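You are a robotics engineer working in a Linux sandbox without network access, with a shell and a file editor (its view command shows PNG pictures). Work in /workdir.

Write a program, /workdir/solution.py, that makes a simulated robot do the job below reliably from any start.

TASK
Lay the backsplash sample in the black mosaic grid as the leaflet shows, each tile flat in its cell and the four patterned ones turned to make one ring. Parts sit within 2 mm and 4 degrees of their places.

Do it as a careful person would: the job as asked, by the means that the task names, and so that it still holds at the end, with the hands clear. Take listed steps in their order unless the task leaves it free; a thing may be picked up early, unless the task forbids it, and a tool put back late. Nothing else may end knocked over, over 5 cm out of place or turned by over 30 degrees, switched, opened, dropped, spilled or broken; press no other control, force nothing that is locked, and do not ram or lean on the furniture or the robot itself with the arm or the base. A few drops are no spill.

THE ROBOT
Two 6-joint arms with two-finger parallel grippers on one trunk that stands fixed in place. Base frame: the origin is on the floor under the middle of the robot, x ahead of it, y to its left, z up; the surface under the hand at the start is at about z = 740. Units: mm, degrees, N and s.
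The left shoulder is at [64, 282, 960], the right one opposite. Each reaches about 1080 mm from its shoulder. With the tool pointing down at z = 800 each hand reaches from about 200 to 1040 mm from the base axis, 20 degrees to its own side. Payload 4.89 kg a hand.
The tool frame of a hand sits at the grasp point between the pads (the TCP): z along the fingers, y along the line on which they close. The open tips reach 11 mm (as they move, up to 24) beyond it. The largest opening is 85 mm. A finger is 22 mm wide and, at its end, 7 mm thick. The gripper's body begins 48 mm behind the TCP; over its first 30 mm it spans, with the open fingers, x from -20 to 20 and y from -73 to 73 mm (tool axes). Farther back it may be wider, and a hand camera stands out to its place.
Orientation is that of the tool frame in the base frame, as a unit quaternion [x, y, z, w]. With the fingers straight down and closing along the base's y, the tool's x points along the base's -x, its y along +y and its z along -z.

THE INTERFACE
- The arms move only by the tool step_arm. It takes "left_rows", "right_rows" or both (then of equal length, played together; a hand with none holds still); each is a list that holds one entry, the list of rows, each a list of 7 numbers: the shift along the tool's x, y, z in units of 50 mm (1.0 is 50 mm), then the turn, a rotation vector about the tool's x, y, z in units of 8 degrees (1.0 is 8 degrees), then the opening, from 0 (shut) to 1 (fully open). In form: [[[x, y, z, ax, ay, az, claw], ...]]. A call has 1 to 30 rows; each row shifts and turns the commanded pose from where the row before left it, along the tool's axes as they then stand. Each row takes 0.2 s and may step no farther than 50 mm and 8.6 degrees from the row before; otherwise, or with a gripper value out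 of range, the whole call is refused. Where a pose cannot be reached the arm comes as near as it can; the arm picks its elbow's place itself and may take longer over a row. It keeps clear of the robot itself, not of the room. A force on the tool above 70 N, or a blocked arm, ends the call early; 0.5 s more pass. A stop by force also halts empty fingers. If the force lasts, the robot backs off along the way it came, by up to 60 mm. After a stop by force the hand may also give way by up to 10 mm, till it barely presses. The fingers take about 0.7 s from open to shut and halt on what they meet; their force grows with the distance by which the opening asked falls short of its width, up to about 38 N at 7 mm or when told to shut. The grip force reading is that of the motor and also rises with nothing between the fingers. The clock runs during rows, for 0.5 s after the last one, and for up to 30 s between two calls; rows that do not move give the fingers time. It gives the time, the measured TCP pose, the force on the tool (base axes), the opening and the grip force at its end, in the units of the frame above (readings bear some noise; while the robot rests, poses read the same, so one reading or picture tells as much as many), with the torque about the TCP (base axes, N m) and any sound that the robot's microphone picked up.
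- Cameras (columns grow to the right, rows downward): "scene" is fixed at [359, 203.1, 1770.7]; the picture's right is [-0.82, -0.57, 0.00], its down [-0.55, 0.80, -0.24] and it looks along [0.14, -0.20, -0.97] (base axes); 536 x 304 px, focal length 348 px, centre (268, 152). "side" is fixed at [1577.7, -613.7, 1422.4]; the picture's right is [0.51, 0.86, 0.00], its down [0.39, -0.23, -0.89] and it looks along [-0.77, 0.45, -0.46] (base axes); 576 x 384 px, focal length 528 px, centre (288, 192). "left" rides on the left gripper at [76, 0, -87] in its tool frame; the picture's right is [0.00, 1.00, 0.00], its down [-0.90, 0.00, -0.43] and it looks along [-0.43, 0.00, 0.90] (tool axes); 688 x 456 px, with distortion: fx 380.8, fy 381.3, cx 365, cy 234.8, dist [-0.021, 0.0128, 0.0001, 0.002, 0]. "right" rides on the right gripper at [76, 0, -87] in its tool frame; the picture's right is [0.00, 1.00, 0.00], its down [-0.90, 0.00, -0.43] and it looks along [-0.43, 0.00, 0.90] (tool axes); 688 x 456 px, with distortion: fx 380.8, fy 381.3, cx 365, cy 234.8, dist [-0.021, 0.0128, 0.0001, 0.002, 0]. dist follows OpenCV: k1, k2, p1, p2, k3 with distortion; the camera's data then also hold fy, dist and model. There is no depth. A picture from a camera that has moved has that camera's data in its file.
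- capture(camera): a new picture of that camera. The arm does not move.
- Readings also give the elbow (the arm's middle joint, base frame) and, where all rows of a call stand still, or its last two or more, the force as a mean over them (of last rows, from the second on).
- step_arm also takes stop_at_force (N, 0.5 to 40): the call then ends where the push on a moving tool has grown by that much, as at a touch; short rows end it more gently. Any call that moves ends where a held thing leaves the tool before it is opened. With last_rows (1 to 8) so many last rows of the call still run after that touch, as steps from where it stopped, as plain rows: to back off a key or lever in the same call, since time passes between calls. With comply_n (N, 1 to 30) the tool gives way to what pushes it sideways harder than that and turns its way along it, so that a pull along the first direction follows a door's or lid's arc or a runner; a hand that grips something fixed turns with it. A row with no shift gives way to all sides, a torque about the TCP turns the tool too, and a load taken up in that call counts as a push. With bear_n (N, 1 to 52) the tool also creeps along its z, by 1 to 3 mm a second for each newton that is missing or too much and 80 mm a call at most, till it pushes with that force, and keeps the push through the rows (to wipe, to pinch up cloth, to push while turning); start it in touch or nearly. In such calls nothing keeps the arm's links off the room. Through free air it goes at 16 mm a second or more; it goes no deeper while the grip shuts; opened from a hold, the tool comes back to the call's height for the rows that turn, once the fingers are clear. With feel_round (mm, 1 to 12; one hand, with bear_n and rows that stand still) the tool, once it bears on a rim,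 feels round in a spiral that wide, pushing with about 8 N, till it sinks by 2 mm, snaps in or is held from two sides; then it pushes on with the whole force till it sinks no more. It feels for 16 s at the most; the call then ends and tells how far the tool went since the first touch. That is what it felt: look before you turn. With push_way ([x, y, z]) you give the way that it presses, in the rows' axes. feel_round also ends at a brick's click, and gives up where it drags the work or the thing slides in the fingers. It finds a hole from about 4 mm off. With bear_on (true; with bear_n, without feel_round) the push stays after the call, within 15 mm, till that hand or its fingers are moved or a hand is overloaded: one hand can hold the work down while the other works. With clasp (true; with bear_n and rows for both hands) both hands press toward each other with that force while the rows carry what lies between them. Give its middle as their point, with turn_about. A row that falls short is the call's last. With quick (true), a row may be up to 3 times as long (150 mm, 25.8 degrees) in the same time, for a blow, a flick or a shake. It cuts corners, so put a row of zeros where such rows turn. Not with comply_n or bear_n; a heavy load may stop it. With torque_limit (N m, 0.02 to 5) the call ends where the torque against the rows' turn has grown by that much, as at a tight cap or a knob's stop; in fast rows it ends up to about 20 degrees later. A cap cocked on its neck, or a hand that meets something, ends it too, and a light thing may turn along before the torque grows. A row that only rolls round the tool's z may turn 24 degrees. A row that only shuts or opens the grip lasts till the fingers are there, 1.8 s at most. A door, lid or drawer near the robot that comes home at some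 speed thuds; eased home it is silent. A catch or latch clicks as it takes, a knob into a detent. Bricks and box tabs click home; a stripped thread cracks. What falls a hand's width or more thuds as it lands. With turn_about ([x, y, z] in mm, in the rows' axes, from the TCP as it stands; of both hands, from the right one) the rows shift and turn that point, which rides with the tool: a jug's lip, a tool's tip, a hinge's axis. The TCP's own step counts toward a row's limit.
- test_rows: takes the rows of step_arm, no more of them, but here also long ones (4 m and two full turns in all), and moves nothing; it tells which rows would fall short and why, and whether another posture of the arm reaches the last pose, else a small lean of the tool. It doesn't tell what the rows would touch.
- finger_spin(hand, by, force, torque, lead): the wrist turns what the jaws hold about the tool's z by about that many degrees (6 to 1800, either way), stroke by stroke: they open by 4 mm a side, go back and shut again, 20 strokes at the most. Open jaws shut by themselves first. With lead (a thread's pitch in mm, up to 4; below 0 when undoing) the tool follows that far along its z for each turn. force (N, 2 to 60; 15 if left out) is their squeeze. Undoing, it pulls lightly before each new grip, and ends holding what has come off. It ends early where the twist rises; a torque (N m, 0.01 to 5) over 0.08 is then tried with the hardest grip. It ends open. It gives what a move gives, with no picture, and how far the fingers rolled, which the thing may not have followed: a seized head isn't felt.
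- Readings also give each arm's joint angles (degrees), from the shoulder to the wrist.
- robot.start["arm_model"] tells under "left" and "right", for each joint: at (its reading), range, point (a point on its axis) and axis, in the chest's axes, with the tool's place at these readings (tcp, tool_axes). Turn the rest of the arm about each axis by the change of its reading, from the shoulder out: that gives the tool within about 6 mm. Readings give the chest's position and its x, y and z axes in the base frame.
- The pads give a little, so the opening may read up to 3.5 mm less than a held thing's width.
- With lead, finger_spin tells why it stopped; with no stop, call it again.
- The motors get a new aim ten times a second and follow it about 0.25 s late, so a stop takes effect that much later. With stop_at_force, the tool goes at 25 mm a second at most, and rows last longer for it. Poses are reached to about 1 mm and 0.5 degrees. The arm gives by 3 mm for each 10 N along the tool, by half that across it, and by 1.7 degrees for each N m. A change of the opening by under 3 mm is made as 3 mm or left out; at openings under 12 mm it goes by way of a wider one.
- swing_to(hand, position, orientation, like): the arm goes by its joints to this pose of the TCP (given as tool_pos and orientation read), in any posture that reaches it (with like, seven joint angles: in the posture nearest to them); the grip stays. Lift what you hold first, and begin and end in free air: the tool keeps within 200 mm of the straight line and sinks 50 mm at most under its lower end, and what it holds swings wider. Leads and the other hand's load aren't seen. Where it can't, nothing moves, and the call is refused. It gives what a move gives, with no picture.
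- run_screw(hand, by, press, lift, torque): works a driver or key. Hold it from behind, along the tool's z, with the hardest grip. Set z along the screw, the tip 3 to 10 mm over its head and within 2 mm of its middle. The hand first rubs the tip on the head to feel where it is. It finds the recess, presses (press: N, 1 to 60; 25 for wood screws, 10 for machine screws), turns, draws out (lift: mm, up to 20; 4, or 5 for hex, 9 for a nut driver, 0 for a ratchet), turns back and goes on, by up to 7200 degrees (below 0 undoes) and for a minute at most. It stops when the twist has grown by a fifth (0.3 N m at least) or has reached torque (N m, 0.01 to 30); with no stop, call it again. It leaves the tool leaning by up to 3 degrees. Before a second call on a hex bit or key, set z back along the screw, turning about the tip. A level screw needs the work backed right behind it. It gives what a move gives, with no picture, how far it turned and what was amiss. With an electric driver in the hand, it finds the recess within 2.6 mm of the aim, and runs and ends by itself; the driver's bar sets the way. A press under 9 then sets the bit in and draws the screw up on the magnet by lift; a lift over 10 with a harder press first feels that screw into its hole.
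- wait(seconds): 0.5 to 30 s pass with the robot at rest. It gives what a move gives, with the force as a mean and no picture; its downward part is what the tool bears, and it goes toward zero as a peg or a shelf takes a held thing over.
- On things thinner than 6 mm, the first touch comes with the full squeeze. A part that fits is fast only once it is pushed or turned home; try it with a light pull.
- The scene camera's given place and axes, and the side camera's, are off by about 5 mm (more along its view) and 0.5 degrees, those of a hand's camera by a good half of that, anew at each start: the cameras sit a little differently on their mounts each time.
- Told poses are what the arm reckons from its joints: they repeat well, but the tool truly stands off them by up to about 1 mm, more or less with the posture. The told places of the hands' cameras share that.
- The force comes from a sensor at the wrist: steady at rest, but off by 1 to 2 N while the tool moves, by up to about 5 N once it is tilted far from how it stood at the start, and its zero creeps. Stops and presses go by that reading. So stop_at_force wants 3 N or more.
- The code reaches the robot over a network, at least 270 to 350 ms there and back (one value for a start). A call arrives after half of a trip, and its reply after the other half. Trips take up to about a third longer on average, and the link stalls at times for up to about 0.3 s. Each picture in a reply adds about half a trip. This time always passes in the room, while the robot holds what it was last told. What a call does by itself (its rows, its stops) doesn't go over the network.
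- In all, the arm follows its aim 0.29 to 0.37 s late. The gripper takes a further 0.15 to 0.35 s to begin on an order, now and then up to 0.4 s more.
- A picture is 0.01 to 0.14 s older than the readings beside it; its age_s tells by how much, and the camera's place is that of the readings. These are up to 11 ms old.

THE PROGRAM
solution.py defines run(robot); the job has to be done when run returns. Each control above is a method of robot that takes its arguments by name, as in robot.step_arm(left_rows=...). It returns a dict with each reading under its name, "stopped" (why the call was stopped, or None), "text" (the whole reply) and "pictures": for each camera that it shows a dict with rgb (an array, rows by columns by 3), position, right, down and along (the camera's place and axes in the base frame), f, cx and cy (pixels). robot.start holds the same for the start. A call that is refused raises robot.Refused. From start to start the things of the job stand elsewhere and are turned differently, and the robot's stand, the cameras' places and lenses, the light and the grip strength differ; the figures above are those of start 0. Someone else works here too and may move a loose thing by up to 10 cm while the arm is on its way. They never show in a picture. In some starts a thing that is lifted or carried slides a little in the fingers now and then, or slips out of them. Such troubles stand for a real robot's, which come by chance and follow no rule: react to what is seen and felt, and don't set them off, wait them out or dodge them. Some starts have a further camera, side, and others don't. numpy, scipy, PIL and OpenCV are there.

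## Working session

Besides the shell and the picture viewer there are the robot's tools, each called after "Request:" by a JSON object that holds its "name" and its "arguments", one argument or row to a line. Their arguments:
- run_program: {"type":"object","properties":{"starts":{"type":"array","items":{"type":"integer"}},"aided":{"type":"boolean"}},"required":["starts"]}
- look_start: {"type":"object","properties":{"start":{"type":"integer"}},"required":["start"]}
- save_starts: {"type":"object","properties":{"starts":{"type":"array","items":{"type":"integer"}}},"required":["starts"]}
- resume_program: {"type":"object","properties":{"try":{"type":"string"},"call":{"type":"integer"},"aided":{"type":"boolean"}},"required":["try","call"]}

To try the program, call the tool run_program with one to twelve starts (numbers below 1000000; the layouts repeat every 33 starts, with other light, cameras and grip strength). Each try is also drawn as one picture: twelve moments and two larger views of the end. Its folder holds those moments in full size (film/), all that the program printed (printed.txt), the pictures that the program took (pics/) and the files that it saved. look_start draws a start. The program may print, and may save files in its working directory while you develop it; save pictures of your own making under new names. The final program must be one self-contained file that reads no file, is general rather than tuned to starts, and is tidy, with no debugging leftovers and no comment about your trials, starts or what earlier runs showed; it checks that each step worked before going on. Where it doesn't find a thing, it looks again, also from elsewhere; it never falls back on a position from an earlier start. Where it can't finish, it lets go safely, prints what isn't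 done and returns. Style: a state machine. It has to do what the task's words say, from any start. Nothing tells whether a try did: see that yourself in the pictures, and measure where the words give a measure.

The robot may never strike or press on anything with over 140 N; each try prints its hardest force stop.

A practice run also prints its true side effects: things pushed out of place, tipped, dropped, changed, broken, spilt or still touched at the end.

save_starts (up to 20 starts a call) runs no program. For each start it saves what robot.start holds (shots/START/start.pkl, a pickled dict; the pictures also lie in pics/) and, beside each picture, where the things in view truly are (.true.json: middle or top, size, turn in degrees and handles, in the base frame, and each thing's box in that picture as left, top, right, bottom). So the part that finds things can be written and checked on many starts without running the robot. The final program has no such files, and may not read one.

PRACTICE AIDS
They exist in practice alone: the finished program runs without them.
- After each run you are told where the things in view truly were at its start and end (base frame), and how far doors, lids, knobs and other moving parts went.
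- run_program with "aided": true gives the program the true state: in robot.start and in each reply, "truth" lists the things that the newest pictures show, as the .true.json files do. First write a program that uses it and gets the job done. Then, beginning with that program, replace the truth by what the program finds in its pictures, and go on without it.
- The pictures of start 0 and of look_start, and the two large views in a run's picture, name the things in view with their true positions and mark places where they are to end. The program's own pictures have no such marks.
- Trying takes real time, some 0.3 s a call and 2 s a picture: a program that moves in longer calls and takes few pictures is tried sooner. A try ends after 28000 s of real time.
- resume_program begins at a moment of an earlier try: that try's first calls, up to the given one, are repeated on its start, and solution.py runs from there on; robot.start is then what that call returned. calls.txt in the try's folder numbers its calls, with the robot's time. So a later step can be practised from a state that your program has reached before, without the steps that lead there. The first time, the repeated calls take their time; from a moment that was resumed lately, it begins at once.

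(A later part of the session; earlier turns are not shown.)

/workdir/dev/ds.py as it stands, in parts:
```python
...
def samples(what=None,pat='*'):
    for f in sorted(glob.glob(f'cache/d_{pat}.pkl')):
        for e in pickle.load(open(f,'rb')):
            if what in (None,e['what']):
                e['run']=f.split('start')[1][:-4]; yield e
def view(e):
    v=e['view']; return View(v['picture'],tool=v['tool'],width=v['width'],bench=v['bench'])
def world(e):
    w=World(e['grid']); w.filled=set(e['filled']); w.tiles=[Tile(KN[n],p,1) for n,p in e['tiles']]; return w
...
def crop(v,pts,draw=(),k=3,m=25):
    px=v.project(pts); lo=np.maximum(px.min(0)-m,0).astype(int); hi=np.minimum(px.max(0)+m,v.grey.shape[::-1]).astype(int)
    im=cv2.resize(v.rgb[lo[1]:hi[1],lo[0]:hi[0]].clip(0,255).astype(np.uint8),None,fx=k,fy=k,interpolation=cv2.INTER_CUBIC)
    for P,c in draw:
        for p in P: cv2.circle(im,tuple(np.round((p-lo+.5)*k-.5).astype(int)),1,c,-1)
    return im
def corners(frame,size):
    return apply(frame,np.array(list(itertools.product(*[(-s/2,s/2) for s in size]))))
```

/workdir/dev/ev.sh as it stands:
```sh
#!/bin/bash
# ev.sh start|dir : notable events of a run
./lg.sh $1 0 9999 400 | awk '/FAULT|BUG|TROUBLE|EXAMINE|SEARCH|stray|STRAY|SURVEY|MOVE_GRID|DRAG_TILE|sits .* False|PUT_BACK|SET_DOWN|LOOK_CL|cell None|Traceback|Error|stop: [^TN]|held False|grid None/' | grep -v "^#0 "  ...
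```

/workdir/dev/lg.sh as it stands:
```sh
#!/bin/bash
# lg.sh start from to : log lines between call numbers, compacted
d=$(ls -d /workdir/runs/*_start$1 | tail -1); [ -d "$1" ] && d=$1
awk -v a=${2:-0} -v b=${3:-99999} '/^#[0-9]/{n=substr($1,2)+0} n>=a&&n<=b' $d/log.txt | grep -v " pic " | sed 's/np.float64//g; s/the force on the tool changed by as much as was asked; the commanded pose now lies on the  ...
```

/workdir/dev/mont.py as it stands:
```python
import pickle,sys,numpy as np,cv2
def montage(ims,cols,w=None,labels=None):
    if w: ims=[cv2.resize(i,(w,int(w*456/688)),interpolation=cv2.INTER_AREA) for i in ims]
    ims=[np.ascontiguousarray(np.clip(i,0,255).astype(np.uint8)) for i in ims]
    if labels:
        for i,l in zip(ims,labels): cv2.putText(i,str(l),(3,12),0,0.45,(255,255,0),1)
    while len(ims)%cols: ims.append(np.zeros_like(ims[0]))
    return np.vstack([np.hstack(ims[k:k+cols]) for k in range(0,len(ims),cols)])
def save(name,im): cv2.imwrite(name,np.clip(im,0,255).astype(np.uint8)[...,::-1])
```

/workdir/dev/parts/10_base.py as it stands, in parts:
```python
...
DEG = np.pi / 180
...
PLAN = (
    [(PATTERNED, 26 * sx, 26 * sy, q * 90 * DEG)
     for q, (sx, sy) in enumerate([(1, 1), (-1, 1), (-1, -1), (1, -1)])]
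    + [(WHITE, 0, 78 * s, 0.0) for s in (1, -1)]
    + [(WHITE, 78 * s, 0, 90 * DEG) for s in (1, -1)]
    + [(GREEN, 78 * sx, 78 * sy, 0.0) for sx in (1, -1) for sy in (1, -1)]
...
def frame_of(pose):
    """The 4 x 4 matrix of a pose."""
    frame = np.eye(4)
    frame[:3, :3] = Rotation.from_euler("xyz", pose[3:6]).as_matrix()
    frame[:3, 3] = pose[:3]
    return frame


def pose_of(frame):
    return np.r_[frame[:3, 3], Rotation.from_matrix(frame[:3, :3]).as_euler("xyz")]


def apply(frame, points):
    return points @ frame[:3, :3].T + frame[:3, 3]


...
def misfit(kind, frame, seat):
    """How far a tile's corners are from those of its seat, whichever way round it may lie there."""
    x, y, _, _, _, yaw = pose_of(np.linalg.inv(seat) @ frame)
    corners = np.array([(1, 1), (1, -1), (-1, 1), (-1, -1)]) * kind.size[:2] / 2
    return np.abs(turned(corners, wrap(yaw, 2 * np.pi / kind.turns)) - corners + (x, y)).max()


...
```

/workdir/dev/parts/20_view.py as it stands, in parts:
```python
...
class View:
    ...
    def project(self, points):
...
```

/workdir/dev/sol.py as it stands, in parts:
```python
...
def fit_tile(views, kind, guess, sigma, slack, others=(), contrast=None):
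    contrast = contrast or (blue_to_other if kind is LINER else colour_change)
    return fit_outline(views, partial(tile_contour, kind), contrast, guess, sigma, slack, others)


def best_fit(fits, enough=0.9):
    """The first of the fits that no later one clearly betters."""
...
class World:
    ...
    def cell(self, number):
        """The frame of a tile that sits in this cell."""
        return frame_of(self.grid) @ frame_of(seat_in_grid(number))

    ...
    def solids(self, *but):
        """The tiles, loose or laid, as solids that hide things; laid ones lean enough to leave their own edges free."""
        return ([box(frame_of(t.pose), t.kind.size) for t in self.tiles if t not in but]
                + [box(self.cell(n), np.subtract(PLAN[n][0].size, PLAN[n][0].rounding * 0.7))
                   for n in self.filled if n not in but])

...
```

Request:
{"name": "run_program", "arguments": {
  "starts": [200,201,202,203,204,205,206,207,208,209],
  "aided": false
}}

```text
start 200: the program ran to its end; ended at 844 s after 484 calls; force stops 0; side effects: none; picture: runs/024_start200/film.png
truly, at the start (base frame, mm): mosaic grid middle [730.0, -4.0, 750.0], turned -47.0 degrees; patterned tile middle [542.0, 59.0, 745.0], turned -33.0 degrees; long white tile middle [621.0, 136.0, 745.0], turned 44.0 degrees; green tile middle [458.0, 25.0, 745.0], turned -45.0 degrees; blue liner tile middle [496.0, 198.0, 748.0], turned 36.0 degrees; patterned tile middle [849.0, -234.0, 745.0], turned 50.0 degrees; long white tile middle [877.0, -123.0, 745.0], turned -167.0 degrees; green tile middle [742.0, -262.0, 745.0], turned -103.0 degrees; blue liner tile middle [914.0, -280.0, 748.0], turned -137.0 degrees; patterned tile middle [490.0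, 109.0, 745.0], turned 42.0 degrees; long white tile middle [581.0, 194.0, 745.0], turned 45.0 degrees; green tile middle [656.0, 261.0, 745.0], turned -35.0 degrees; blue liner tile middle [732.0, 321.0, 748.0], turned 37.0 degrees; patterned tile middle [648.0, -191.0, 745.0], turned -55.0 degrees; long white tile middle [1041.0, -247.0, 745.0], turned 111.0 degrees; green tile middle [809.0, -317.0, 745.0], turned -9.0 degrees
truly, at the end (base frame, mm): mosaic grid middle [730.0, -4.0, 750.0], turned -47.0 degrees; patterned tile middle [766.0, -7.0, 760.0], turned -47.0 degrees; long white tile middle [677.0, 53.0, 760.0], turned 42.0 degrees; green tile middle [840.0, -9.0, 760.0], turned -47.0 degrees; blue liner tile middle [778.0, 111.0, 763.0], turned -48.0 degrees; patterned tile middle [693.0, -3.0, 760.0], turned 133.0 degrees; long white tile middle [673.0, -57.0, 760.0], turned 133.0 degrees; green tile middle [734.0, 105.0, 760.0], turned -137.0 degrees; blue liner tile middle [611.0, -44.0, 763.0], turned -47.0 degrees; patterned tile middle [731.0, 32.0, 760.0], turned 43.0 degrees; long white tile middle [783.0, -62.0, 760.0], turned 42.0 degrees; green tile middle [620.0, 1.0, 760.0], turned -47.0 degrees; blue liner tile middle [680.0, -120.0, 763.0], turned -47.0 degrees; patterned tile middle [729.0, -41.0, 760.0], turned -137.0 degrees; long white tile middle [787.0, 48.0, 760.0], turned 133.0 degrees; green tile middle [725.0, -115.0, 760.0], turned -47.0 degrees
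Done: all tiles are laid.
calls 484 pics 75 t 844 cpu 76

start 201: the program ran to its end; ended at 973 s after 535 calls; force stops 0; side effects: none; picture: runs/024_start201/film.png
truly, at the start (base frame, mm): mosaic grid middle [791.0, -27.0, 750.0], turned 94.0 degrees; patterned tile middle [794.0, 157.0, 745.0], turned -81.0 degrees; long white tile middle [894.0, 153.0, 745.0], turned -11.0 degrees; green tile middle [717.0, 152.0, 745.0], turned -89.0 degrees; blue liner tile middle [747.0, 308.0, 748.0], turned -1.0 degrees; patterned tile middle [858.0, -396.0, 745.0], turned 111.0 degrees; long white tile middle [901.0, -208.0, 745.0], turned -1.0 degrees; green tile middle [757.0, -325.0, 745.0], turned -27.0 degrees; blue liner tile middle [867.0, -335.0, 748.0], turned -176.0 degrees; patterned tile middle [786.0, 226.0, 745.0], turned 6.0 degrees; long white tile middle [885.0, 234.0, 745.0], turned 2.0 degrees; green tile middle [708.0, 236.0, 745.0], turned -2.0 degrees; blue liner tile middle [946.0, 304.0, 748.0], turned 4.0 degrees; patterned tile middle [677.0, -281.0, 745.0], turned 15.0 degrees; long white tile middle [989.0, -302.0, 745.0], turned 13.0 degrees; green tile middle [760.0, -399.0, 745.0], turned -93.0 degrees
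truly, at the end (base frame, mm): mosaic grid middle [791.0, -21.0, 750.0], turned 94.0 degrees; patterned tile middle [767.0, -49.0, 760.0], turned -176.0 degrees; long white tile middle [714.0, -26.0, 760.0], turned -86.0 degrees; green tile middle [863.0, 62.0, 760.0], turned -86.0 degrees; blue liner tile middle [675.0, 24.0, 763.0], turned -86.0 degrees; patterned tile middle [764.0, 3.0, 760.0], turned 94.0 degrees; long white tile middle [797.0, -99.0, 760.0], turned 4.0 degrees; green tile middle [875.0, -93.0, 760.0], turned 4.0 degrees; blue liner tile middle [909.0, -64.0, 763.0], turned 94.0 degrees; patterned tile middle [815.0, 7.0, 760.0], turned 4.0 degrees; long white tile middle [786.0, 56.0, 760.0], turned 4.0 degrees; green tile middle [718.0, -104.0, 760.0], turned 4.0 degrees; blue liner tile middle [900.0, 39.0, 763.0], turned -86.0 degrees; patterned tile middle [819.0, -45.0, 760.0], turned -86.0 degrees; long white tile middle [868.0, -16.0, 760.0], turned 94.0 degrees; green tile middle [709.0, 52.0, 760.0], turned -86.0 degrees
carry: the long white tile does not show between the fingers
carry: the long white tile does not show between the fingers
carry: the long white tile does not show between the fingers
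Done: all tiles are laid.
calls 535 pics 84 t 973 cpu 86

start 202: the program ran to its end; ended at 1156 s after 654 calls; force stops 0; side effects: none; picture: runs/024_start202/film.png
truly, at the start (base frame, mm): mosaic grid middle [825.0, -27.0, 750.0], turned -95.0 degrees; patterned tile middle [721.0, 149.0, 745.0], turned -82.0 degrees; long white tile middle [848.0, 148.0, 745.0], turned 0.0 degrees; green tile middle [625.0, 132.0, 745.0], turned 14.0 degrees; blue liner tile middle [765.0, 300.0, 748.0], turned -27.0 degrees; patterned tile middle [626.0, -49.0, 745.0], turned -83.0 degrees; long white tile middle [822.0, -236.0, 745.0], turned -26.0 degrees; green tile middle [632.0, -175.0, 745.0], turned -174.0 degrees; blue liner tile middle [730.0, -405.0, 748.0], turned 165.0 degrees; patterned tile middle [724.0, 221.0, 745.0], turned 0.0 degrees; long white tile middle [860.0, 221.0, 745.0], turned 180.0 degrees; green tile middle [638.0, 223.0, 745.0], turned -81.0 degrees; blue liner tile middle [960.0, 286.0, 748.0], turned 7.0 degrees; patterned tile middle [717.0, -235.0, 745.0], turned -132.0 degrees; long white tile middle [830.0, -395.0, 745.0], turned 100.0 degrees; green tile middle [704.0, -312.0, 745.0], turned -4.0 degrees
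truly, at the end (base frame, mm): mosaic grid middle [821.0, -27.0, 750.0], turned -95.0 degrees; patterned tile middle [848.0, -3.0, 760.0], turned -5.0 degrees; long white tile middle [827.0, 51.0, 760.0], turned -5.0 degrees; green tile middle [735.0, -97.0, 760.0], turned -5.0 degrees; blue liner tile middle [703.0, -67.0, 763.0], turned -95.0 degrees; patterned tile middle [843.0, -55.0, 760.0], turned -95.0 degrees; long white tile middle [898.0, -34.0, 760.0], turned -95.0 degrees; green tile middle [891.0, -112.0, 760.0], turned 175.0 degrees; blue liner tile middle [713.0, 35.0, 763.0], turned 85.0 degrees; patterned tile middle [796.0, 1.0, 760.0], turned 85.0 degrees; long white tile middle [813.0, -104.0, 760.0], turned 175.0 degrees; green tile middle [905.0, 45.0, 760.0], turned -95.0 degrees; blue liner tile middle [938.0, 15.0, 763.0], turned -95.0 degrees; patterned tile middle [792.0, -49.0, 760.0], turned 175.0 degrees; long white tile middle [743.0, -19.0, 760.0], turned 85.0 degrees; green tile middle [750.0, 58.0, 760.0], turned -5.0 degrees
pick: the fingers stay 4.4 mm short of their grasp
drag_tile: the fingers meet nothing within 12.9 mm of the expected height
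drag_tile: the fingers meet nothing within 12.5 mm of the expected height
drag_tile: the fingers meet nothing within 12.6 mm of the expected height
drag_tile: the fingers meet nothing within 12.5 mm of the expected height
drag_tile: the fingers meet nothing within 23.4 mm of the expected height
Done: all tiles are laid.
calls 654 pics 99 t 1156 cpu 100

start 203: the program ran to its end; ended at 1134 s after 657 calls; force stops 0; side effects: none; picture: runs/024_start203/film.png
truly, at the start (base frame, mm): mosaic grid middle [746.0, -19.0, 750.0], turned -44.0 degrees; patterned tile middle [564.0, 59.0, 745.0], turned -55.0 degrees; long white tile middle [661.0, 149.0, 745.0], turned 45.0 degrees; green tile middle [511.0, -4.0, 745.0], turned -51.0 degrees; blue liner tile middle [435.0, 132.0, 748.0], turned 47.0 degrees; patterned tile middle [833.0, -178.0, 745.0], turned -49.0 degrees; long white tile middle [931.0, -78.0, 745.0], turned 42.0 degrees; green tile middle [769.0, -243.0, 745.0], turned -41.0 degrees; blue liner tile middle [860.0, -399.0, 748.0], turned 127.0 degrees; patterned tile middle [518.0, 117.0, 745.0], turned 41.0 degrees; long white tile middle [618.0, 216.0, 745.0], turned 56.0 degrees; green tile middle [451.0, 47.0, 745.0], turned -48.0 degrees; blue liner tile middle [562.0, 257.0, 748.0], turned 42.0 degrees; patterned tile middle [878.0, -239.0, 745.0], turned 111.0 degrees; long white tile middle [971.0, -137.0, 745.0], turned 46.0 degrees; green tile middle [809.0, -300.0, 745.0], turned -38.0 degrees
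truly, at the end (base frame, mm): mosaic grid middle [746.0, -19.0, 750.0], turned -44.0 degrees; patterned tile middle [746.0, -56.0, 760.0], turned -134.0 degrees; long white tile middle [690.0, 35.0, 760.0], turned 46.0 degrees; green tile middle [748.0, -130.0, 760.0], turned -44.0 degrees; blue liner tile middle [704.0, -137.0, 763.0], turned 137.0 degrees; patterned tile middle [783.0, -19.0, 760.0], turned -44.0 degrees; long white tile middle [800.0, 37.0, 760.0], turned -43.0 degrees; green tile middle [635.0, -21.0, 760.0], turned -43.0 degrees; blue liner tile middle [787.0, 99.0, 763.0], turned 136.0 degrees; patterned tile middle [745.0, 18.0, 760.0], turned 46.0 degrees; long white tile middle [802.0, -73.0, 760.0], turned 46.0 degrees; green tile middle [744.0, 91.0, 760.0], turned -44.0 degrees; blue liner tile middle [629.0, -66.0, 763.0], turned -44.0 degrees; patterned tile middle [709.0, -20.0, 760.0], turned 136.0 degrees; long white tile middle [692.0, -75.0, 760.0], turned -44.0 degrees; green tile middle [856.0, -16.0, 760.0], turned -44.0 degrees
pick: the fingers stay 2.3 mm short of their grasp
pick: the fingers stay 3.0 mm short of their grasp
pick: the fingers stay 3.1 mm short of their grasp
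pick: the fingers stay 2.2 mm short of their grasp
pick: the fingers stay 2.1 mm short of their grasp
pick: the fingers stay 3.0 mm short of their grasp
carry: the blue liner tile can't be brought to its place
carry: the blue liner tile can't be brought to its place
carry: the blue liner tile left the hand
Done: all tiles are laid.
calls 657 pics 114 t 1134 cpu 98

start 204: the program ran to its end; ended at 1096 s after 628 calls; force stops 0; side effects: none; picture: runs/024_start204/film.png
truly, at the start (base frame, mm): mosaic grid middle [861.0, -41.0, 750.0], turned -89.0 degrees; patterned tile middle [790.0, 128.0, 745.0], turned -87.0 degrees; long white tile middle [886.0, 141.0, 745.0], turned -8.0 degrees; green tile middle [721.0, 143.0, 745.0], turned -90.0 degrees; blue liner tile middle [719.0, 287.0, 748.0], turned 12.0 degrees; patterned tile middle [778.0, -207.0, 745.0], turned -78.0 degrees; long white tile middle [961.0, -202.0, 745.0], turned -1.0 degrees; green tile middle [893.0, -446.0, 745.0], turned 61.0 degrees; blue liner tile middle [737.0, -366.0, 748.0], turned -33.0 degrees; patterned tile middle [822.0, 241.0, 745.0], turned 18.0 degrees; long white tile middle [922.0, 242.0, 745.0], turned -1.0 degrees; green tile middle [742.0, 218.0, 745.0], turned -114.0 degrees; blue liner tile middle [899.0, 301.0, 748.0], turned 2.0 degrees; patterned tile middle [849.0, -223.0, 745.0], turned 89.0 degrees; long white tile middle [973.0, -277.0, 745.0], turned -10.0 degrees; green tile middle [728.0, -290.0, 745.0], turned 5.0 degrees
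truly, at the end (base frame, mm): mosaic grid middle [852.0, -26.0, 750.0], turned -89.0 degrees; patterned tile middle [878.0, -51.0, 760.0], turned -89.0 degrees; long white tile middle [774.0, -27.0, 760.0], turned -89.0 degrees; green tile middle [772.0, 50.0, 760.0], turned -89.0 degrees; blue liner tile middle [739.0, -79.0, 763.0], turned 91.0 degrees; patterned tile middle [826.0, -52.0, 760.0], turned -179.0 degrees; long white tile middle [853.0, -104.0, 760.0], turned 1.0 degrees; green tile middle [931.0, -104.0, 760.0], turned 91.0 degrees; blue liner tile middle [966.0, -77.0, 763.0], turned -89.0 degrees; patterned tile middle [877.0, 1.0, 760.0], turned 1.0 degrees; long white tile middle [850.0, 51.0, 760.0], turned 1.0 degrees; green tile middle [928.0, 54.0, 760.0], turned -89.0 degrees; blue liner tile middle [738.0, 23.0, 763.0], turned 91.0 degrees; patterned tile middle [825.0, -1.0, 760.0], turned 91.0 degrees; long white tile middle [929.0, -24.0, 760.0], turned 91.0 degrees; green tile middle [775.0, -105.0, 760.0], turned 1.0 degrees
lay: the blue liner tile stays 6.1 mm short of its place
lay: the blue liner tile stays 5.2 mm short of its place
lay: the blue liner tile stays 5.1 mm short of its place
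Done: all tiles are laid.
calls 628 pics 101 t 1096 cpu 98

start 205: the program ran to its end; ended at 988 s after 536 calls; force stops 0; side effects: none; picture: runs/024_start205/film.png
truly, at the start (base frame, mm): mosaic grid middle [578.0, 60.0, 750.0], turned 0.0 degrees; patterned tile middle [406.0, -3.0, 745.0], turned -76.0 degrees; long white tile middle [402.0, 98.0, 745.0], turned 90.0 degrees; green tile middle [615.0, -115.0, 745.0], turned -1.0 degrees; blue liner tile middle [258.0, -98.0, 748.0], turned 85.0 degrees; patterned tile middle [746.0, -72.0, 745.0], turned 114.0 degrees; long white tile middle [758.0, 113.0, 745.0], turned 92.0 degrees; green tile middle [843.0, -96.0, 745.0], turned 46.0 degrees; blue liner tile middle [956.0, 125.0, 748.0], turned -78.0 degrees; patterned tile middle [263.0, -1.0, 745.0], turned 71.0 degrees; long white tile middle [280.0, 87.0, 745.0], turned -160.0 degrees; green tile middle [347.0, -102.0, 745.0], turned 6.0 degrees; blue liner tile middle [356.0, 212.0, 748.0], turned 30.0 degrees; patterned tile middle [748.0, 20.0, 745.0], turned 179.0 degrees; long white tile middle [851.0, 191.0, 745.0], turned 68.0 degrees; green tile middle [924.0, -94.0, 745.0], turned 107.0 degrees
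truly, at the end (base frame, mm): mosaic grid middle [578.0, 60.0, 750.0], turned 0.0 degrees; patterned tile middle [604.0, 34.0, 760.0], turned -90.0 degrees; long white tile middle [656.0, 60.0, 760.0], turned 90.0 degrees; green tile middle [500.0, 138.0, 760.0], turned 0.0 degrees; blue liner tile middle [527.0, 173.0, 763.0], turned 0.0 degrees; patterned tile middle [552.0, 86.0, 760.0], turned 90.0 degrees; long white tile middle [500.0, 59.0, 760.0], turned 90.0 degrees; green tile middle [656.0, 138.0, 760.0], turned 90.0 degrees; blue liner tile middle [527.0, -54.0, 763.0], turned 180.0 degrees; patterned tile middle [604.0, 86.0, 760.0], turned 0.0 degrees; long white tile middle [578.0, -18.0, 760.0], turned 180.0 degrees; green tile middle [500.0, -19.0, 760.0], turned 0.0 degrees; blue liner tile middle [629.0, 174.0, 763.0], turned 0.0 degrees; patterned tile middle [552.0, 34.0, 760.0], turned 180.0 degrees; long white tile middle [578.0, 138.0, 760.0], turned 0.0 degrees; green tile middle [657.0, -18.0, 760.0], turned 90.0 degrees
carry: the patterned tile left the hand
carry: the patterned tile left the hand
Done: all tiles are laid.
calls 536 pics 82 t 988 cpu 95

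start 206: the program ran to its end; ended at 1132 s after 642 calls; force stops 0; side effects: none; picture: runs/024_start206/film.png
truly, at the start (base frame, mm): mosaic grid middle [567.0, 59.0, 750.0], turned 2.0 degrees; patterned tile middle [400.0, -17.0, 745.0], turned -5.0 degrees; long white tile middle [400.0, 104.0, 745.0], turned 92.0 degrees; green tile middle [379.0, -105.0, 745.0], turned 13.0 degrees; blue liner tile middle [245.0, -41.0, 748.0], turned 97.0 degrees; patterned tile middle [749.0, -78.0, 745.0], turned -171.0 degrees; long white tile middle [984.0, 144.0, 745.0], turned 136.0 degrees; green tile middle [920.0, -31.0, 745.0], turned 85.0 degrees; blue liner tile middle [937.0, -104.0, 748.0], turned -164.0 degrees; patterned tile middle [308.0, 29.0, 745.0], turned -84.0 degrees; long white tile middle [307.0, 148.0, 745.0], turned 89.0 degrees; green tile middle [307.0, -87.0, 745.0], turned 2.0 degrees; blue liner tile middle [238.0, 87.0, 748.0], turned 85.0 degrees; patterned tile middle [751.0, 11.0, 745.0], turned 47.0 degrees; long white tile middle [844.0, 167.0, 745.0], turned 86.0 degrees; green tile middle [836.0, -109.0, 745.0], turned 172.0 degrees
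truly, at the end (base frame, mm): mosaic grid middle [582.0, 55.0, 750.0], turned 7.0 degrees; patterned tile middle [605.0, 83.0, 760.0], turned 7.0 degrees; long white tile middle [505.0, 45.0, 760.0], turned 98.0 degrees; green tile middle [669.0, -13.0, 760.0], turned 7.0 degrees; blue liner tile middle [619.0, 174.0, 763.0], turned -173.0 degrees; patterned tile middle [560.0, 25.0, 760.0], turned -173.0 degrees; long white tile middle [592.0, -23.0, 760.0], turned -173.0 degrees; green tile middle [515.0, -33.0, 760.0], turned 97.0 degrees; blue liner tile middle [546.0, -65.0, 763.0], turned -173.0 degrees; patterned tile middle [611.0, 32.0, 760.0], turned -82.0 degrees; long white tile middle [659.0, 64.0, 760.0], turned 97.0 degrees; green tile middle [649.0, 142.0, 760.0], turned 8.0 degrees; blue liner tile middle [648.0, -52.0, 763.0], turned 7.0 degrees; patterned tile middle [553.0, 77.0, 760.0], turned 97.0 degrees; long white tile middle [572.0, 132.0, 760.0], turned 7.0 degrees; green tile middle [495.0, 122.0, 760.0], turned -173.0 degrees
pick: the patterned tile left the hand
carry: the long white tile left the hand
lay: the blue liner tile stays 8.1 mm short of its place
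lay: the blue liner tile stays 6.6 mm short of its place
lay: the blue liner tile stays 6.6 mm short of its place
lay: the blue liner tile stays 9.1 mm short of its place
lay: the blue liner tile stays 8.9 mm short of its place
lay: the blue liner tile stays 8.7 mm short of its place
Done: all tiles are laid.
calls 642 pics 100 t 1132 cpu 100

start 207: the program ran to its end; ended at 1118 s after 644 calls; force stops 0; side effects: none; picture: runs/024_start207/film.png
truly, at the start (base frame, mm): mosaic grid middle [879.0, -37.0, 750.0], turned -91.0 degrees; patterned tile middle [842.0, 149.0, 745.0], turned 79.0 degrees; long white tile middle [945.0, 159.0, 745.0], turned 3.0 degrees; green tile middle [760.0, 139.0, 745.0], turned -58.0 degrees; blue liner tile middle [720.0, 290.0, 748.0], turned 11.0 degrees; patterned tile middle [819.0, -259.0, 745.0], turned -25.0 degrees; long white tile middle [957.0, -206.0, 745.0], turned -173.0 degrees; green tile middle [740.0, -206.0, 745.0], turned -117.0 degrees; blue liner tile middle [701.0, -58.0, 748.0], turned 73.0 degrees; patterned tile middle [793.0, 227.0, 745.0], turned 0.0 degrees; long white tile middle [898.0, 227.0, 745.0], turned 0.0 degrees; green tile middle [688.0, 230.0, 745.0], turned -86.0 degrees; blue liner tile middle [858.0, 283.0, 748.0], turned 11.0 degrees; patterned tile middle [721.0, -369.0, 745.0], turned -102.0 degrees; long white tile middle [934.0, -419.0, 745.0], turned -23.0 degrees; green tile middle [977.0, -290.0, 745.0], turned -139.0 degrees
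truly, at the end (base frame, mm): mosaic grid middle [875.0, -33.0, 750.0], turned -91.0 degrees; patterned tile middle [848.0, -7.0, 760.0], turned 89.0 degrees; long white tile middle [873.0, -111.0, 760.0], turned -1.0 degrees; green tile middle [797.0, 45.0, 760.0], turned -91.0 degrees; blue liner tile middle [762.0, 20.0, 763.0], turned 89.0 degrees; patterned tile middle [848.0, -58.0, 760.0], turned 179.0 degrees; long white tile middle [797.0, -32.0, 760.0], turned -91.0 degrees; green tile middle [951.0, -113.0, 760.0], turned -91.0 degrees; blue liner tile middle [987.0, -88.0, 763.0], turned 89.0 degrees; patterned tile middle [900.0, -7.0, 760.0], turned -1.0 degrees; long white tile middle [875.0, 44.0, 760.0], turned -1.0 degrees; green tile middle [795.0, -109.0, 760.0], turned -91.0 degrees; blue liner tile middle [761.0, -83.0, 763.0], turned 89.0 degrees; patterned tile middle [900.0, -59.0, 760.0], turned -91.0 degrees; long white tile middle [952.0, -34.0, 760.0], turned -91.0 degrees; green tile middle [953.0, 44.0, 760.0], turned 179.0 degrees
Done: all tiles are laid.
calls 644 pics 105 t 1118 cpu 97

start 208: the program ran to its end; ended at 970 s after 578 calls; force stops 0; side effects: none; picture: runs/024_start208/film.png
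truly, at the start (base frame, mm): mosaic grid middle [840.0, -14.0, 750.0], turned -89.0 degrees; patterned tile middle [648.0, 71.0, 745.0], turned -91.0 degrees; long white tile middle [848.0, 148.0, 745.0], turned 0.0 degrees; green tile middle [626.0, 146.0, 745.0], turned 178.0 degrees; blue liner tile middle [676.0, 306.0, 748.0], turned 175.0 degrees; patterned tile middle [821.0, -439.0, 745.0], turned 157.0 degrees; long white tile middle [926.0, -362.0, 745.0], turned -2.0 degrees; green tile middle [816.0, -319.0, 745.0], turned -85.0 degrees; blue liner tile middle [740.0, -287.0, 748.0], turned 85.0 degrees; patterned tile middle [876.0, 229.0, 745.0], turned 2.0 degrees; long white tile middle [968.0, 248.0, 745.0], turned 70.0 degrees; green tile middle [644.0, 245.0, 745.0], turned -83.0 degrees; blue liner tile middle [756.0, 208.0, 748.0], turned -14.0 degrees; patterned tile middle [802.0, -211.0, 745.0], turned 7.0 degrees; long white tile middle [957.0, -250.0, 745.0], turned -134.0 degrees; green tile middle [677.0, -210.0, 745.0], turned -118.0 degrees
truly, at the end (base frame, mm): mosaic grid middle [835.0, -15.0, 750.0], turned -89.0 degrees; patterned tile middle [861.0, -41.0, 760.0], turned -89.0 degrees; long white tile middle [833.0, 63.0, 760.0], turned 1.0 degrees; green tile middle [911.0, 64.0, 760.0], turned -179.0 degrees; blue liner tile middle [720.0, 35.0, 763.0], turned 91.0 degrees; patterned tile middle [809.0, -41.0, 760.0], turned -179.0 degrees; long white tile middle [836.0, -92.0, 760.0], turned 1.0 degrees; green tile middle [914.0, -92.0, 760.0], turned -89.0 degrees; blue liner tile middle [949.0, -65.0, 763.0], turned 91.0 degrees; patterned tile middle [860.0, 11.0, 760.0], turned 1.0 degrees; long white tile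 middle [757.0, -16.0, 760.0], turned 91.0 degrees; green tile middle [758.0, -94.0, 760.0], turned -89.0 degrees; blue liner tile middle [947.0, 38.0, 763.0], turned -89.0 degrees; patterned tile middle [808.0, 10.0, 760.0], turned 91.0 degrees; long white tile middle [913.0, -14.0, 760.0], turned -89.0 degrees; green tile middle [755.0, 61.0, 760.0], turned -89.0 degrees
pick: the fingers stay 4.4 mm short of their grasp
carry: the green tile left the hand
Done: all tiles are laid.
calls 578 pics 93 t 970 cpu 95

start 209: the program ran to its end; ended at 1569 s after 857 calls; force stops 1, the hardest at 70 N; side effects: none; picture: runs/024_start209/film.png
truly, at the start (base frame, mm): mosaic grid middle [734.0, -13.0, 750.0], turned -45.0 degrees; patterned tile middle [571.0, 49.0, 745.0], turned 53.0 degrees; long white tile middle [628.0, 131.0, 745.0], turned 38.0 degrees; green tile middle [500.0, 106.0, 745.0], turned -45.0 degrees; blue liner tile middle [471.0, 180.0, 748.0], turned 27.0 degrees; patterned tile middle [678.0, -219.0, 745.0], turned -117.0 degrees; long white tile middle [862.0, -141.0, 745.0], turned 46.0 degrees; green tile middle [780.0, -204.0, 745.0], turned -120.0 degrees; blue liner tile middle [952.0, -262.0, 748.0], turned 60.0 degrees; patterned tile middle [540.0, 251.0, 745.0], turned -57.0 degrees; long white tile middle [581.0, 194.0, 745.0], turned 45.0 degrees; green tile middle [465.0, 13.0, 745.0], turned -39.0 degrees; blue liner tile middle [633.0, 267.0, 748.0], turned -62.0 degrees; patterned tile middle [947.0, -36.0, 745.0], turned -49.0 degrees; long white tile middle [1008.0, -146.0, 745.0], turned 53.0 degrees; green tile middle [846.0, -259.0, 745.0], turned 145.0 degrees
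truly, at the end (base frame, mm): mosaic grid middle [734.0, -13.0, 750.0], turned -45.0 degrees; patterned tile middle [734.0, 25.0, 760.0], turned 45.0 degrees; long white tile middle [679.0, 42.0, 760.0], turned 45.0 degrees; green tile middle [624.0, -13.0, 760.0], turned -45.0 degrees; blue liner tile middle [618.0, -57.0, 763.0], turned -45.0 degrees; patterned tile middle [734.0, -49.0, 760.0], turned -135.0 degrees; long white tile middle [789.0, 42.0, 760.0], turned 135.0 degrees; green tile middle [734.0, -123.0, 760.0], turned -135.0 degrees; blue liner tile middle [691.0, -130.0, 763.0], turned 135.0 degrees; patterned tile middle [771.0, -13.0, 760.0], turned -45.0 degrees; long white tile middle [789.0, -67.0, 760.0], turned 45.0 degrees; green tile middle [734.0, 97.0, 760.0], turned -45.0 degrees; blue liner tile middle [778.0, 104.0, 763.0], turned -45.0 degrees; patterned tile middle [698.0, -13.0, 760.0], turned 135.0 degrees; long white tile middle [679.0, -68.0, 760.0], turned 135.0 degrees; green tile middle [845.0, -13.0, 760.0], turned 135.0 degrees
fingers meet nothing within 15.6 mm of the expected height
drag_tile: the fingers meet nothing within 17.0 mm of the expected height
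drag_tile: the fingers meet nothing within 14.7 mm of the expected height
drag_tile: the fingers meet nothing within 15.1 mm of the expected height
drag_tile: the fingers meet nothing within 15.2 mm of the expected height
drag_tile: the left hand did not come to its place
drag_tile: the fingers meet nothing within 15.7 mm of the expected height
drag_tile: the fingers meet nothing within 17.0 mm of the expected height
drag_tile: the fingers meet nothing within 15.2 mm of the expected height
drag_tile: the fingers meet nothing within 15.6 mm of the expected height
drag_tile: the fingers meet nothing within 14.2 mm of the expected height
drag_tile: the fingers meet nothing within 15.4 mm of the expected height
drag_tile: the fingers meet nothing within 14.5 mm of the expected height
drag_tile: the fingers meet nothing within 16.0 mm of the expected height
drag_tile: the fingers meet nothing within 15.4 mm of the expected height
drag_tile: the fingers meet nothing within 15.1 mm of the expected height
drag_tile: the fingers meet nothing within 14.5 mm of the expected height
drag_tile: the fingers meet nothing within 15.8 mm of the expected height
drag_tile: the fingers meet nothing within 15.0 mm of the expected height
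drag_tile: the fingers meet nothing within 16.5 mm of the expected height
drag_tile: the fingers meet nothing within 14.4 mm of the expected height
drag_tile: the fingers meet nothing within 14.7 mm of the expected height
drag_tile: the fingers meet nothing within 16.2 mm of the expected height
drag_tile: the fingers meet nothing within 15.8 mm of the expected height
drag_tile: the fingers meet nothing within 14.9 mm of the expected height
drag_tile: the fingers meet nothing within 15.3 mm of the expected height
drag_tile: the fingers meet nothing within 14.8 mm of the expected height
drag_tile: the fingers meet nothing within 15.1 mm of the expected height
drag_tile: the fingers meet nothing within 14.1 mm of the expected height
drag_tile: the fingers meet nothing within 15.4 mm of the expected height
drag_tile: the fingers meet nothing within 14.4 mm of the expected height
drag_tile: the fingers meet nothing within 15.7 mm of the expected height
drag_tile: the fingers meet nothing within 14.8 mm of the expected height
Not done: tiles that don't lie flat in their cells: blue liner
calls 857 pics 81 t 1569 cpu 102
```

```bash
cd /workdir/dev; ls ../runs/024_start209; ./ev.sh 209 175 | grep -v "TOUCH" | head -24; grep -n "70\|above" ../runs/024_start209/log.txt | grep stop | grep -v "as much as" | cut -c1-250
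```

```text
calls.pkl
calls.txt
film
film.png
log.txt
pics
printed.txt
solution.py
#116 t=228 PICK long white [862.7 -141.1 745.0 46.0] ('right' 0 0) -> cell None
#132 t=259 DRAG_TILE Drag ('patterned' [947.7 -34.9 745.0 -48.6] False) ('right' 0 0 26) [947.2 -35.1 776.1 23.9 10.4 23.5] shift [-53.6 -45.0]
   #228 stop: stopped in row 6 (left hand): the held thing left the tool; the commanded pose is now the measured one [] [679.4 41.6 813.0] F [0.7 -0.1 0.9] w 37.2
  TROUBLE the long white tile left the hand
#229 t=430 SEARCH [679.0 42.0]['long white']
#232 t=433 DRAG_TILE Drag ('long white' [633.2 96.2 745.0 42.6] False) ('left' 0 0 0) [633.2 96.2 773.7 0.0 -0.0 -29.5] shift [-3.5 19.7]
#266 t=488 DRAG_TILE Drag ('long white' [1008.0 -144.4 745.0 53.0] False) ('right' 0 0 26) [1007.5 -144.5 776.1 25.0 7.3 16.2] shift [-88.6 -15.6]
#269 t=494 DRAG_TILE Drag ('long white' [1007.8 -146.0 745.0 52.9] False) ('right' 0 0 26) [1007.3 -146.1 776.1 25.0 7.2 16.1] shift [-88.6 -15.6]
#475 t=841 DRAG_TILE Drag ('blue liner' [1077.6 -221.4 748.0 14.6] False) ('right' 0 0 42) [1070.7 -220.4 782.0 41.2 8.0 171.0] shift [-137.9 -24.3]
#478 t=845 DRAG_TILE Drag ('blue liner' [1078.2 -221.3 748.0 14.1] False) ('right' -41 -7 26) [1036.1 -238.8 780.4 25.5 5.0 101.0] shift [-150.0 0.0]
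   sits 14 False mis 5.1 None
   sits 15 False mis 8.6 None
#516 t=910 EXAMINE [('blue liner' [691.0 -130.0]) ('blue liner' [852.0 32.0])]
   stray [695.2 -126.9 748.3 -9.0 -1.0 136.8] 
#528 t=933 DRAG_TILE Drag ('blue liner' [695.2 -126.9 748.3 -9.0 -1.0 136.8] True) ('left' 0 7 0) [690.4 -132.0 779.0 0.0 -0.0 -40.7] shift [14.0 0.0]
  TROUBLE the fingers meet nothing within 15.9 mm of the expected height
#536 t=949 DRAG_TILE Drag ('blue liner' [695.2 -126.9 748.3 -9.0 -1.0 136.8] True) ('right' 0 7 0) [690.4 -132.0 779.0 24.8] shift [14.0 0.0]
  TROUBLE the fingers meet nothing within 16.3 mm of the expected height
#544 t=965 DRAG_TILE Drag ('blue liner' [695.2 -126.9 748.3 -9.0 -1.0 136.8] True) ('left' 0 7 15) [693.7 -134.8 781.0 11.4 -9.8 -40.7] shift [14.0 0.0]
  TROUBLE the fingers meet nothing within 15.8 mm of the expected height
#552 t=982 DRAG_TILE Drag ('blue liner' [695.2 -126.9 748.3 -9.0 -1.0 136.8] True) ('right' 0 7 15) [694.4 -130.1 781.0 13.6 6.3 24.8] shift [14.0 0.0]
  TROUBLE the fingers meet nothing within 16.3 mm of the expected height
#560 t=998 DRAG_TILE Drag ('blue liner' [695.2 -126.9 748.3 -9.0 -1.0 136.8] True) ('left' 41 7 0) [660.5 -103.9 779.7 0.0 -0.0 -40.7] shift [14.0 0.0]
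  TROUBLE the fingers meet nothing within 15.3 mm of the expected height
579:   #660 stop: stopped in row 2 (left hand): the force on the tool passed its limit at 70 N (the readings are from after the stop); the commanded pose is now the measured one [] [719.2, -159.4, 797.1] F [0.4, -0.2, 2.9] w 0.0
```

View /workdir/runs/024_start209/film.png

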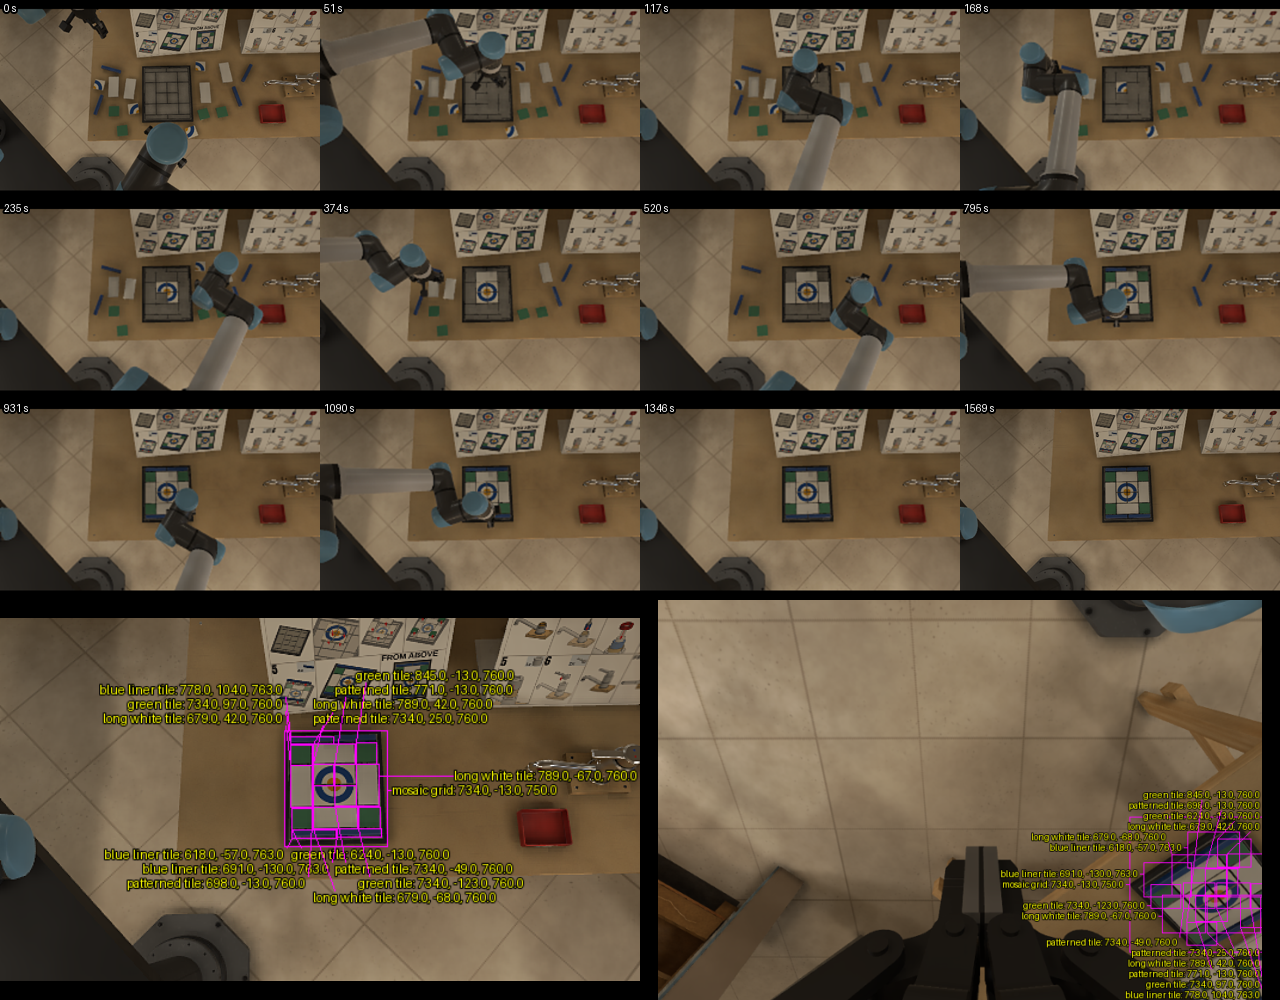

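```bash
cd /workdir/dev; ./lg.sh 209 495 536 150 | grep -v "settled\|TOUCH"; (python3 dumpall.py soldev024 ../runs/024_start209 2>&1 | tail -1) & (python3 dumpall.py soldev024 ../runs/024_start206 2>&1 | tail -1); wait
```

```text
#498 t=886 CARRY 
   held True [9.2 0.3 -25.6 0.0 0.1 -0.1] 
   grid [734.4 -12.6 749.9 -0.0 0.0 135.2] n 93 share 0.66 
#501 t=889 LAY 
   feel 0.5 at [845.4 37.8 790.3 0.3 -0.1 -44.7] F [0.3 0.5 -0.6]
#506 t=898 CHECK 
   grid [734.4 -13.7 749.3 -0.2 0.1 135.3] n 182 share 0.73 
   sits 15 True mis 1.8 None
#507 t=898 FEEL_SEAT 
   feel 9.6 at [851.7 31.0 795.3 0.1 -0.3 -44.7] F [-0.2 0.0 1.1]
   TAP 15 right h 0.60 F 1.1 more [] at [852.0 31.0 -45.0] lean [0.1 -0.3] None
#513 t=908 INSPECT 
   grid [734.3 -12.0 749.9 0.2 0.0 135.2] n 409 share 0.96 
   sits 14 False mis 5.1 None
   sits 15 False mis 8.6 None
#516 t=910 EXAMINE [('blue liner' [691.0 -130.0]) ('blue liner' [852.0 32.0])]
   grid [733.7 -11.8 750.8 0.1 -0.1 135.1] n 195 share 0.81 
   grid [733.9 -11.8 750.2 -0.1 0.1 135.2] n 326 share 0.82 
   notice 0 known [0 0 0 0] errs []
   notice 0 known [0 0 0 0] errs []
   sits 14 True mis 1.0 None
   sits 14 True mis 0.7 None
   stray [695.2 -126.9 748.3 -9.0 -1.0 136.8] 
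#522 t=922 FEEL_SEAT 
   feel 9.7 at [690.7 -128.7 795.4 -0.1 0.1 45.0] F [0.0 0.8 -0.3]
   TAP 14 right h 0.70 F -0.3 more [] at [690.0 -129.0 45.0] lean [-0.1 0.1] None
#528 t=933 DRAG_TILE Drag ('blue liner' [695.2 -126.9 748.3 -9.0 -1.0 136.8] True) ('left' 0 7 0) [690.4 -132.0 779.0 0.0 -0.0 -40.7] shift [14.0 0.0]
   feel 24.9 at [690.3 -132.9 794.9 -0.1 0.0 -40.7] F [-0.3 0.3 1.1]
  TROUBLE the fingers meet nothing within 15.9 mm of the expected height
#535 t=948 RECOVER 
#536 t=949 DRAG_TILE Drag ('blue liner' [695.2 -126.9 748.3 -9.0 -1.0 136.8] True) ('right' 0 7 0) [690.4 -132.0 779.0 24.8] shift [14.0 0.0]
   feel 25.3 at [689.9 -132.1 795.3 0.1 -0.1 24.8] F [0.1 0.2 -0.3]
  TROUBLE the fingers meet nothing within 16.3 mm of the expected height
../runs/024_start209 51
../runs/024_start206 76
```

```bash
cd /workdir/dev; cat > t30.py <<'E'
from ds import *
import sys
ims=[]
for e in samples('sits',sys.argv[1]):
    if e['out'] is False:
        v=view(e); w=world(e); cell=e['cell']; kind,seat=PLAN[cell][0],w.cell(cell)
        starts = sorted(itertools.product((0, 3.5, -3.5, 7, -7), repeat=2), key=np.linalg.norm)
        fits=[fit_tile([v], kind, seat @ frame_of([x, y, 0, 0, 0, 0]), [2, 2, 0.5, 0.005, 0.005, 2 * DEG],2.0, w.solids(cell), partial(colour_ends, kind)) for x, y in starts]
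        f=best_fit(fits)
        print(e['call'],cell,e['by'],'first',round(fits[0].share,2),round(misfit(kind,fits[0].frame,seat),1),'best',round(f.share,2),f.support,np.round(pose_of(np.linalg.inv(seat)@f.frame)[:2],1))
        for g in (fits[0],f):
            if g.edges:
                E=g.edges[0]; ims.append(crop(v,corners(seat,kind.size),[(E.found,(255,0,0)),(v.project(apply(g.frame,E.points)),(0,255,0))],k=3,m=15))
H=max(i.shape[0] for i in ims)
cv2.imwrite('o.png',np.hstack([np.pad(i,((0,H-i.shape[0]),(0,4),(0,0))) for i in ims[:6]])[...,::-1])
E
python3 t30.py 024_start209; ./lg.sh 202 0 9999 170 | grep -B12 -m1 "fingers stay" | grep -v "settled\|TOUCH"; ./ev.sh 202 160 | grep -v TOUCH | grep -A14 "fingers stay"
```

```text
516 14 inspectg first 0.69 0.7 best 0.81 26 [-5.1 -0.8]
516 15 inspectg first 0.72 0.5 best 0.83 19 [ 8.6 -8.2]
   notice 3 known [4 4 4 4] errs []
   notice 1 known [4 4 4 4] errs []
   notice 2 known [4 4 4 4] errs []
   notice 1 known [4 4 4 4] errs []
   notice 5 known [4 4 4 4] errs []
   notice 3 known [4 4 4 4] errs []
#47 t=97 PICK green [626.4 130.5 745.0 14.4] ('left' 0 0) open 60.0 cost 0 -> cell None
   notice 2 known [4 4 4 4] errs []
   regrasp [624.4 131.3 764.2 13.7] open 60.0 cost 0 
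   feel 4.4 at [624.5 130.8 768.6 0.3 0.0 13.9] F [0.3 0.3 1.0]
  TROUBLE the fingers stay 4.4 mm short of their grasp
  TROUBLE the fingers stay 4.4 mm short of their grasp
#57 t=141 PICK green [624.4 131.3 745.0 13.7] ('left' 2 0) -> cell None
#60 t=147 PICK patterned [626.9 -50.3 745.0 -82.6] ('left' 0 0) -> cell None
#76 t=178 PICK green [641.1 82.0 745.0 15.6] ('left' 0 0) -> cell None
#92 t=205 MOVE_GRID Drag None ('right' 'hook' 4 -90) [735.1 -19.4 778.7 84.8] shift [-83.7 7.6]
   sits 12 False mis 2.8 None
   sits 15 False mis 5.9 None
#501 t=892 EXAMINE [('blue liner' [635.0 43.0]) ('blue liner' [852.0 -83.0])]
   stray [637.1 42.9 750.8 -1.8 14.6 84.0] 
#513 t=911 DRAG_TILE Drag ('blue liner' [637.1 42.9 750.8 -1.8 14.6 84.0] True) ('left' 0 7 0) [630.1 43.6 782.5 0.0 -0.0 -33.2] shift [14.0 0.0]
  TROUBLE the fingers meet nothing within 12.9 mm of the expected height
#521 t=927 DRAG_TILE Drag ('blue liner' [637.1 42.9 750.8 -1.8 14.6 84.0] True) ('right' 0 7 0) [630.1 43.6 782.5 38.7] shift [14.0 0.0]
  TROUBLE the fingers meet nothing within 12.5 mm of the expected height
#529 t=943 DRAG_TILE Drag ('blue liner' [637.1 42.9 750.8 -1.8 14.6 84.0] True) ('left' 0 7 15) [633.8 41.2 784.6 12.6 -8.2 -33.2] shift [14.0 0.0]
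  TROUBLE the fingers meet nothing within 12.6 mm of the expected height
```

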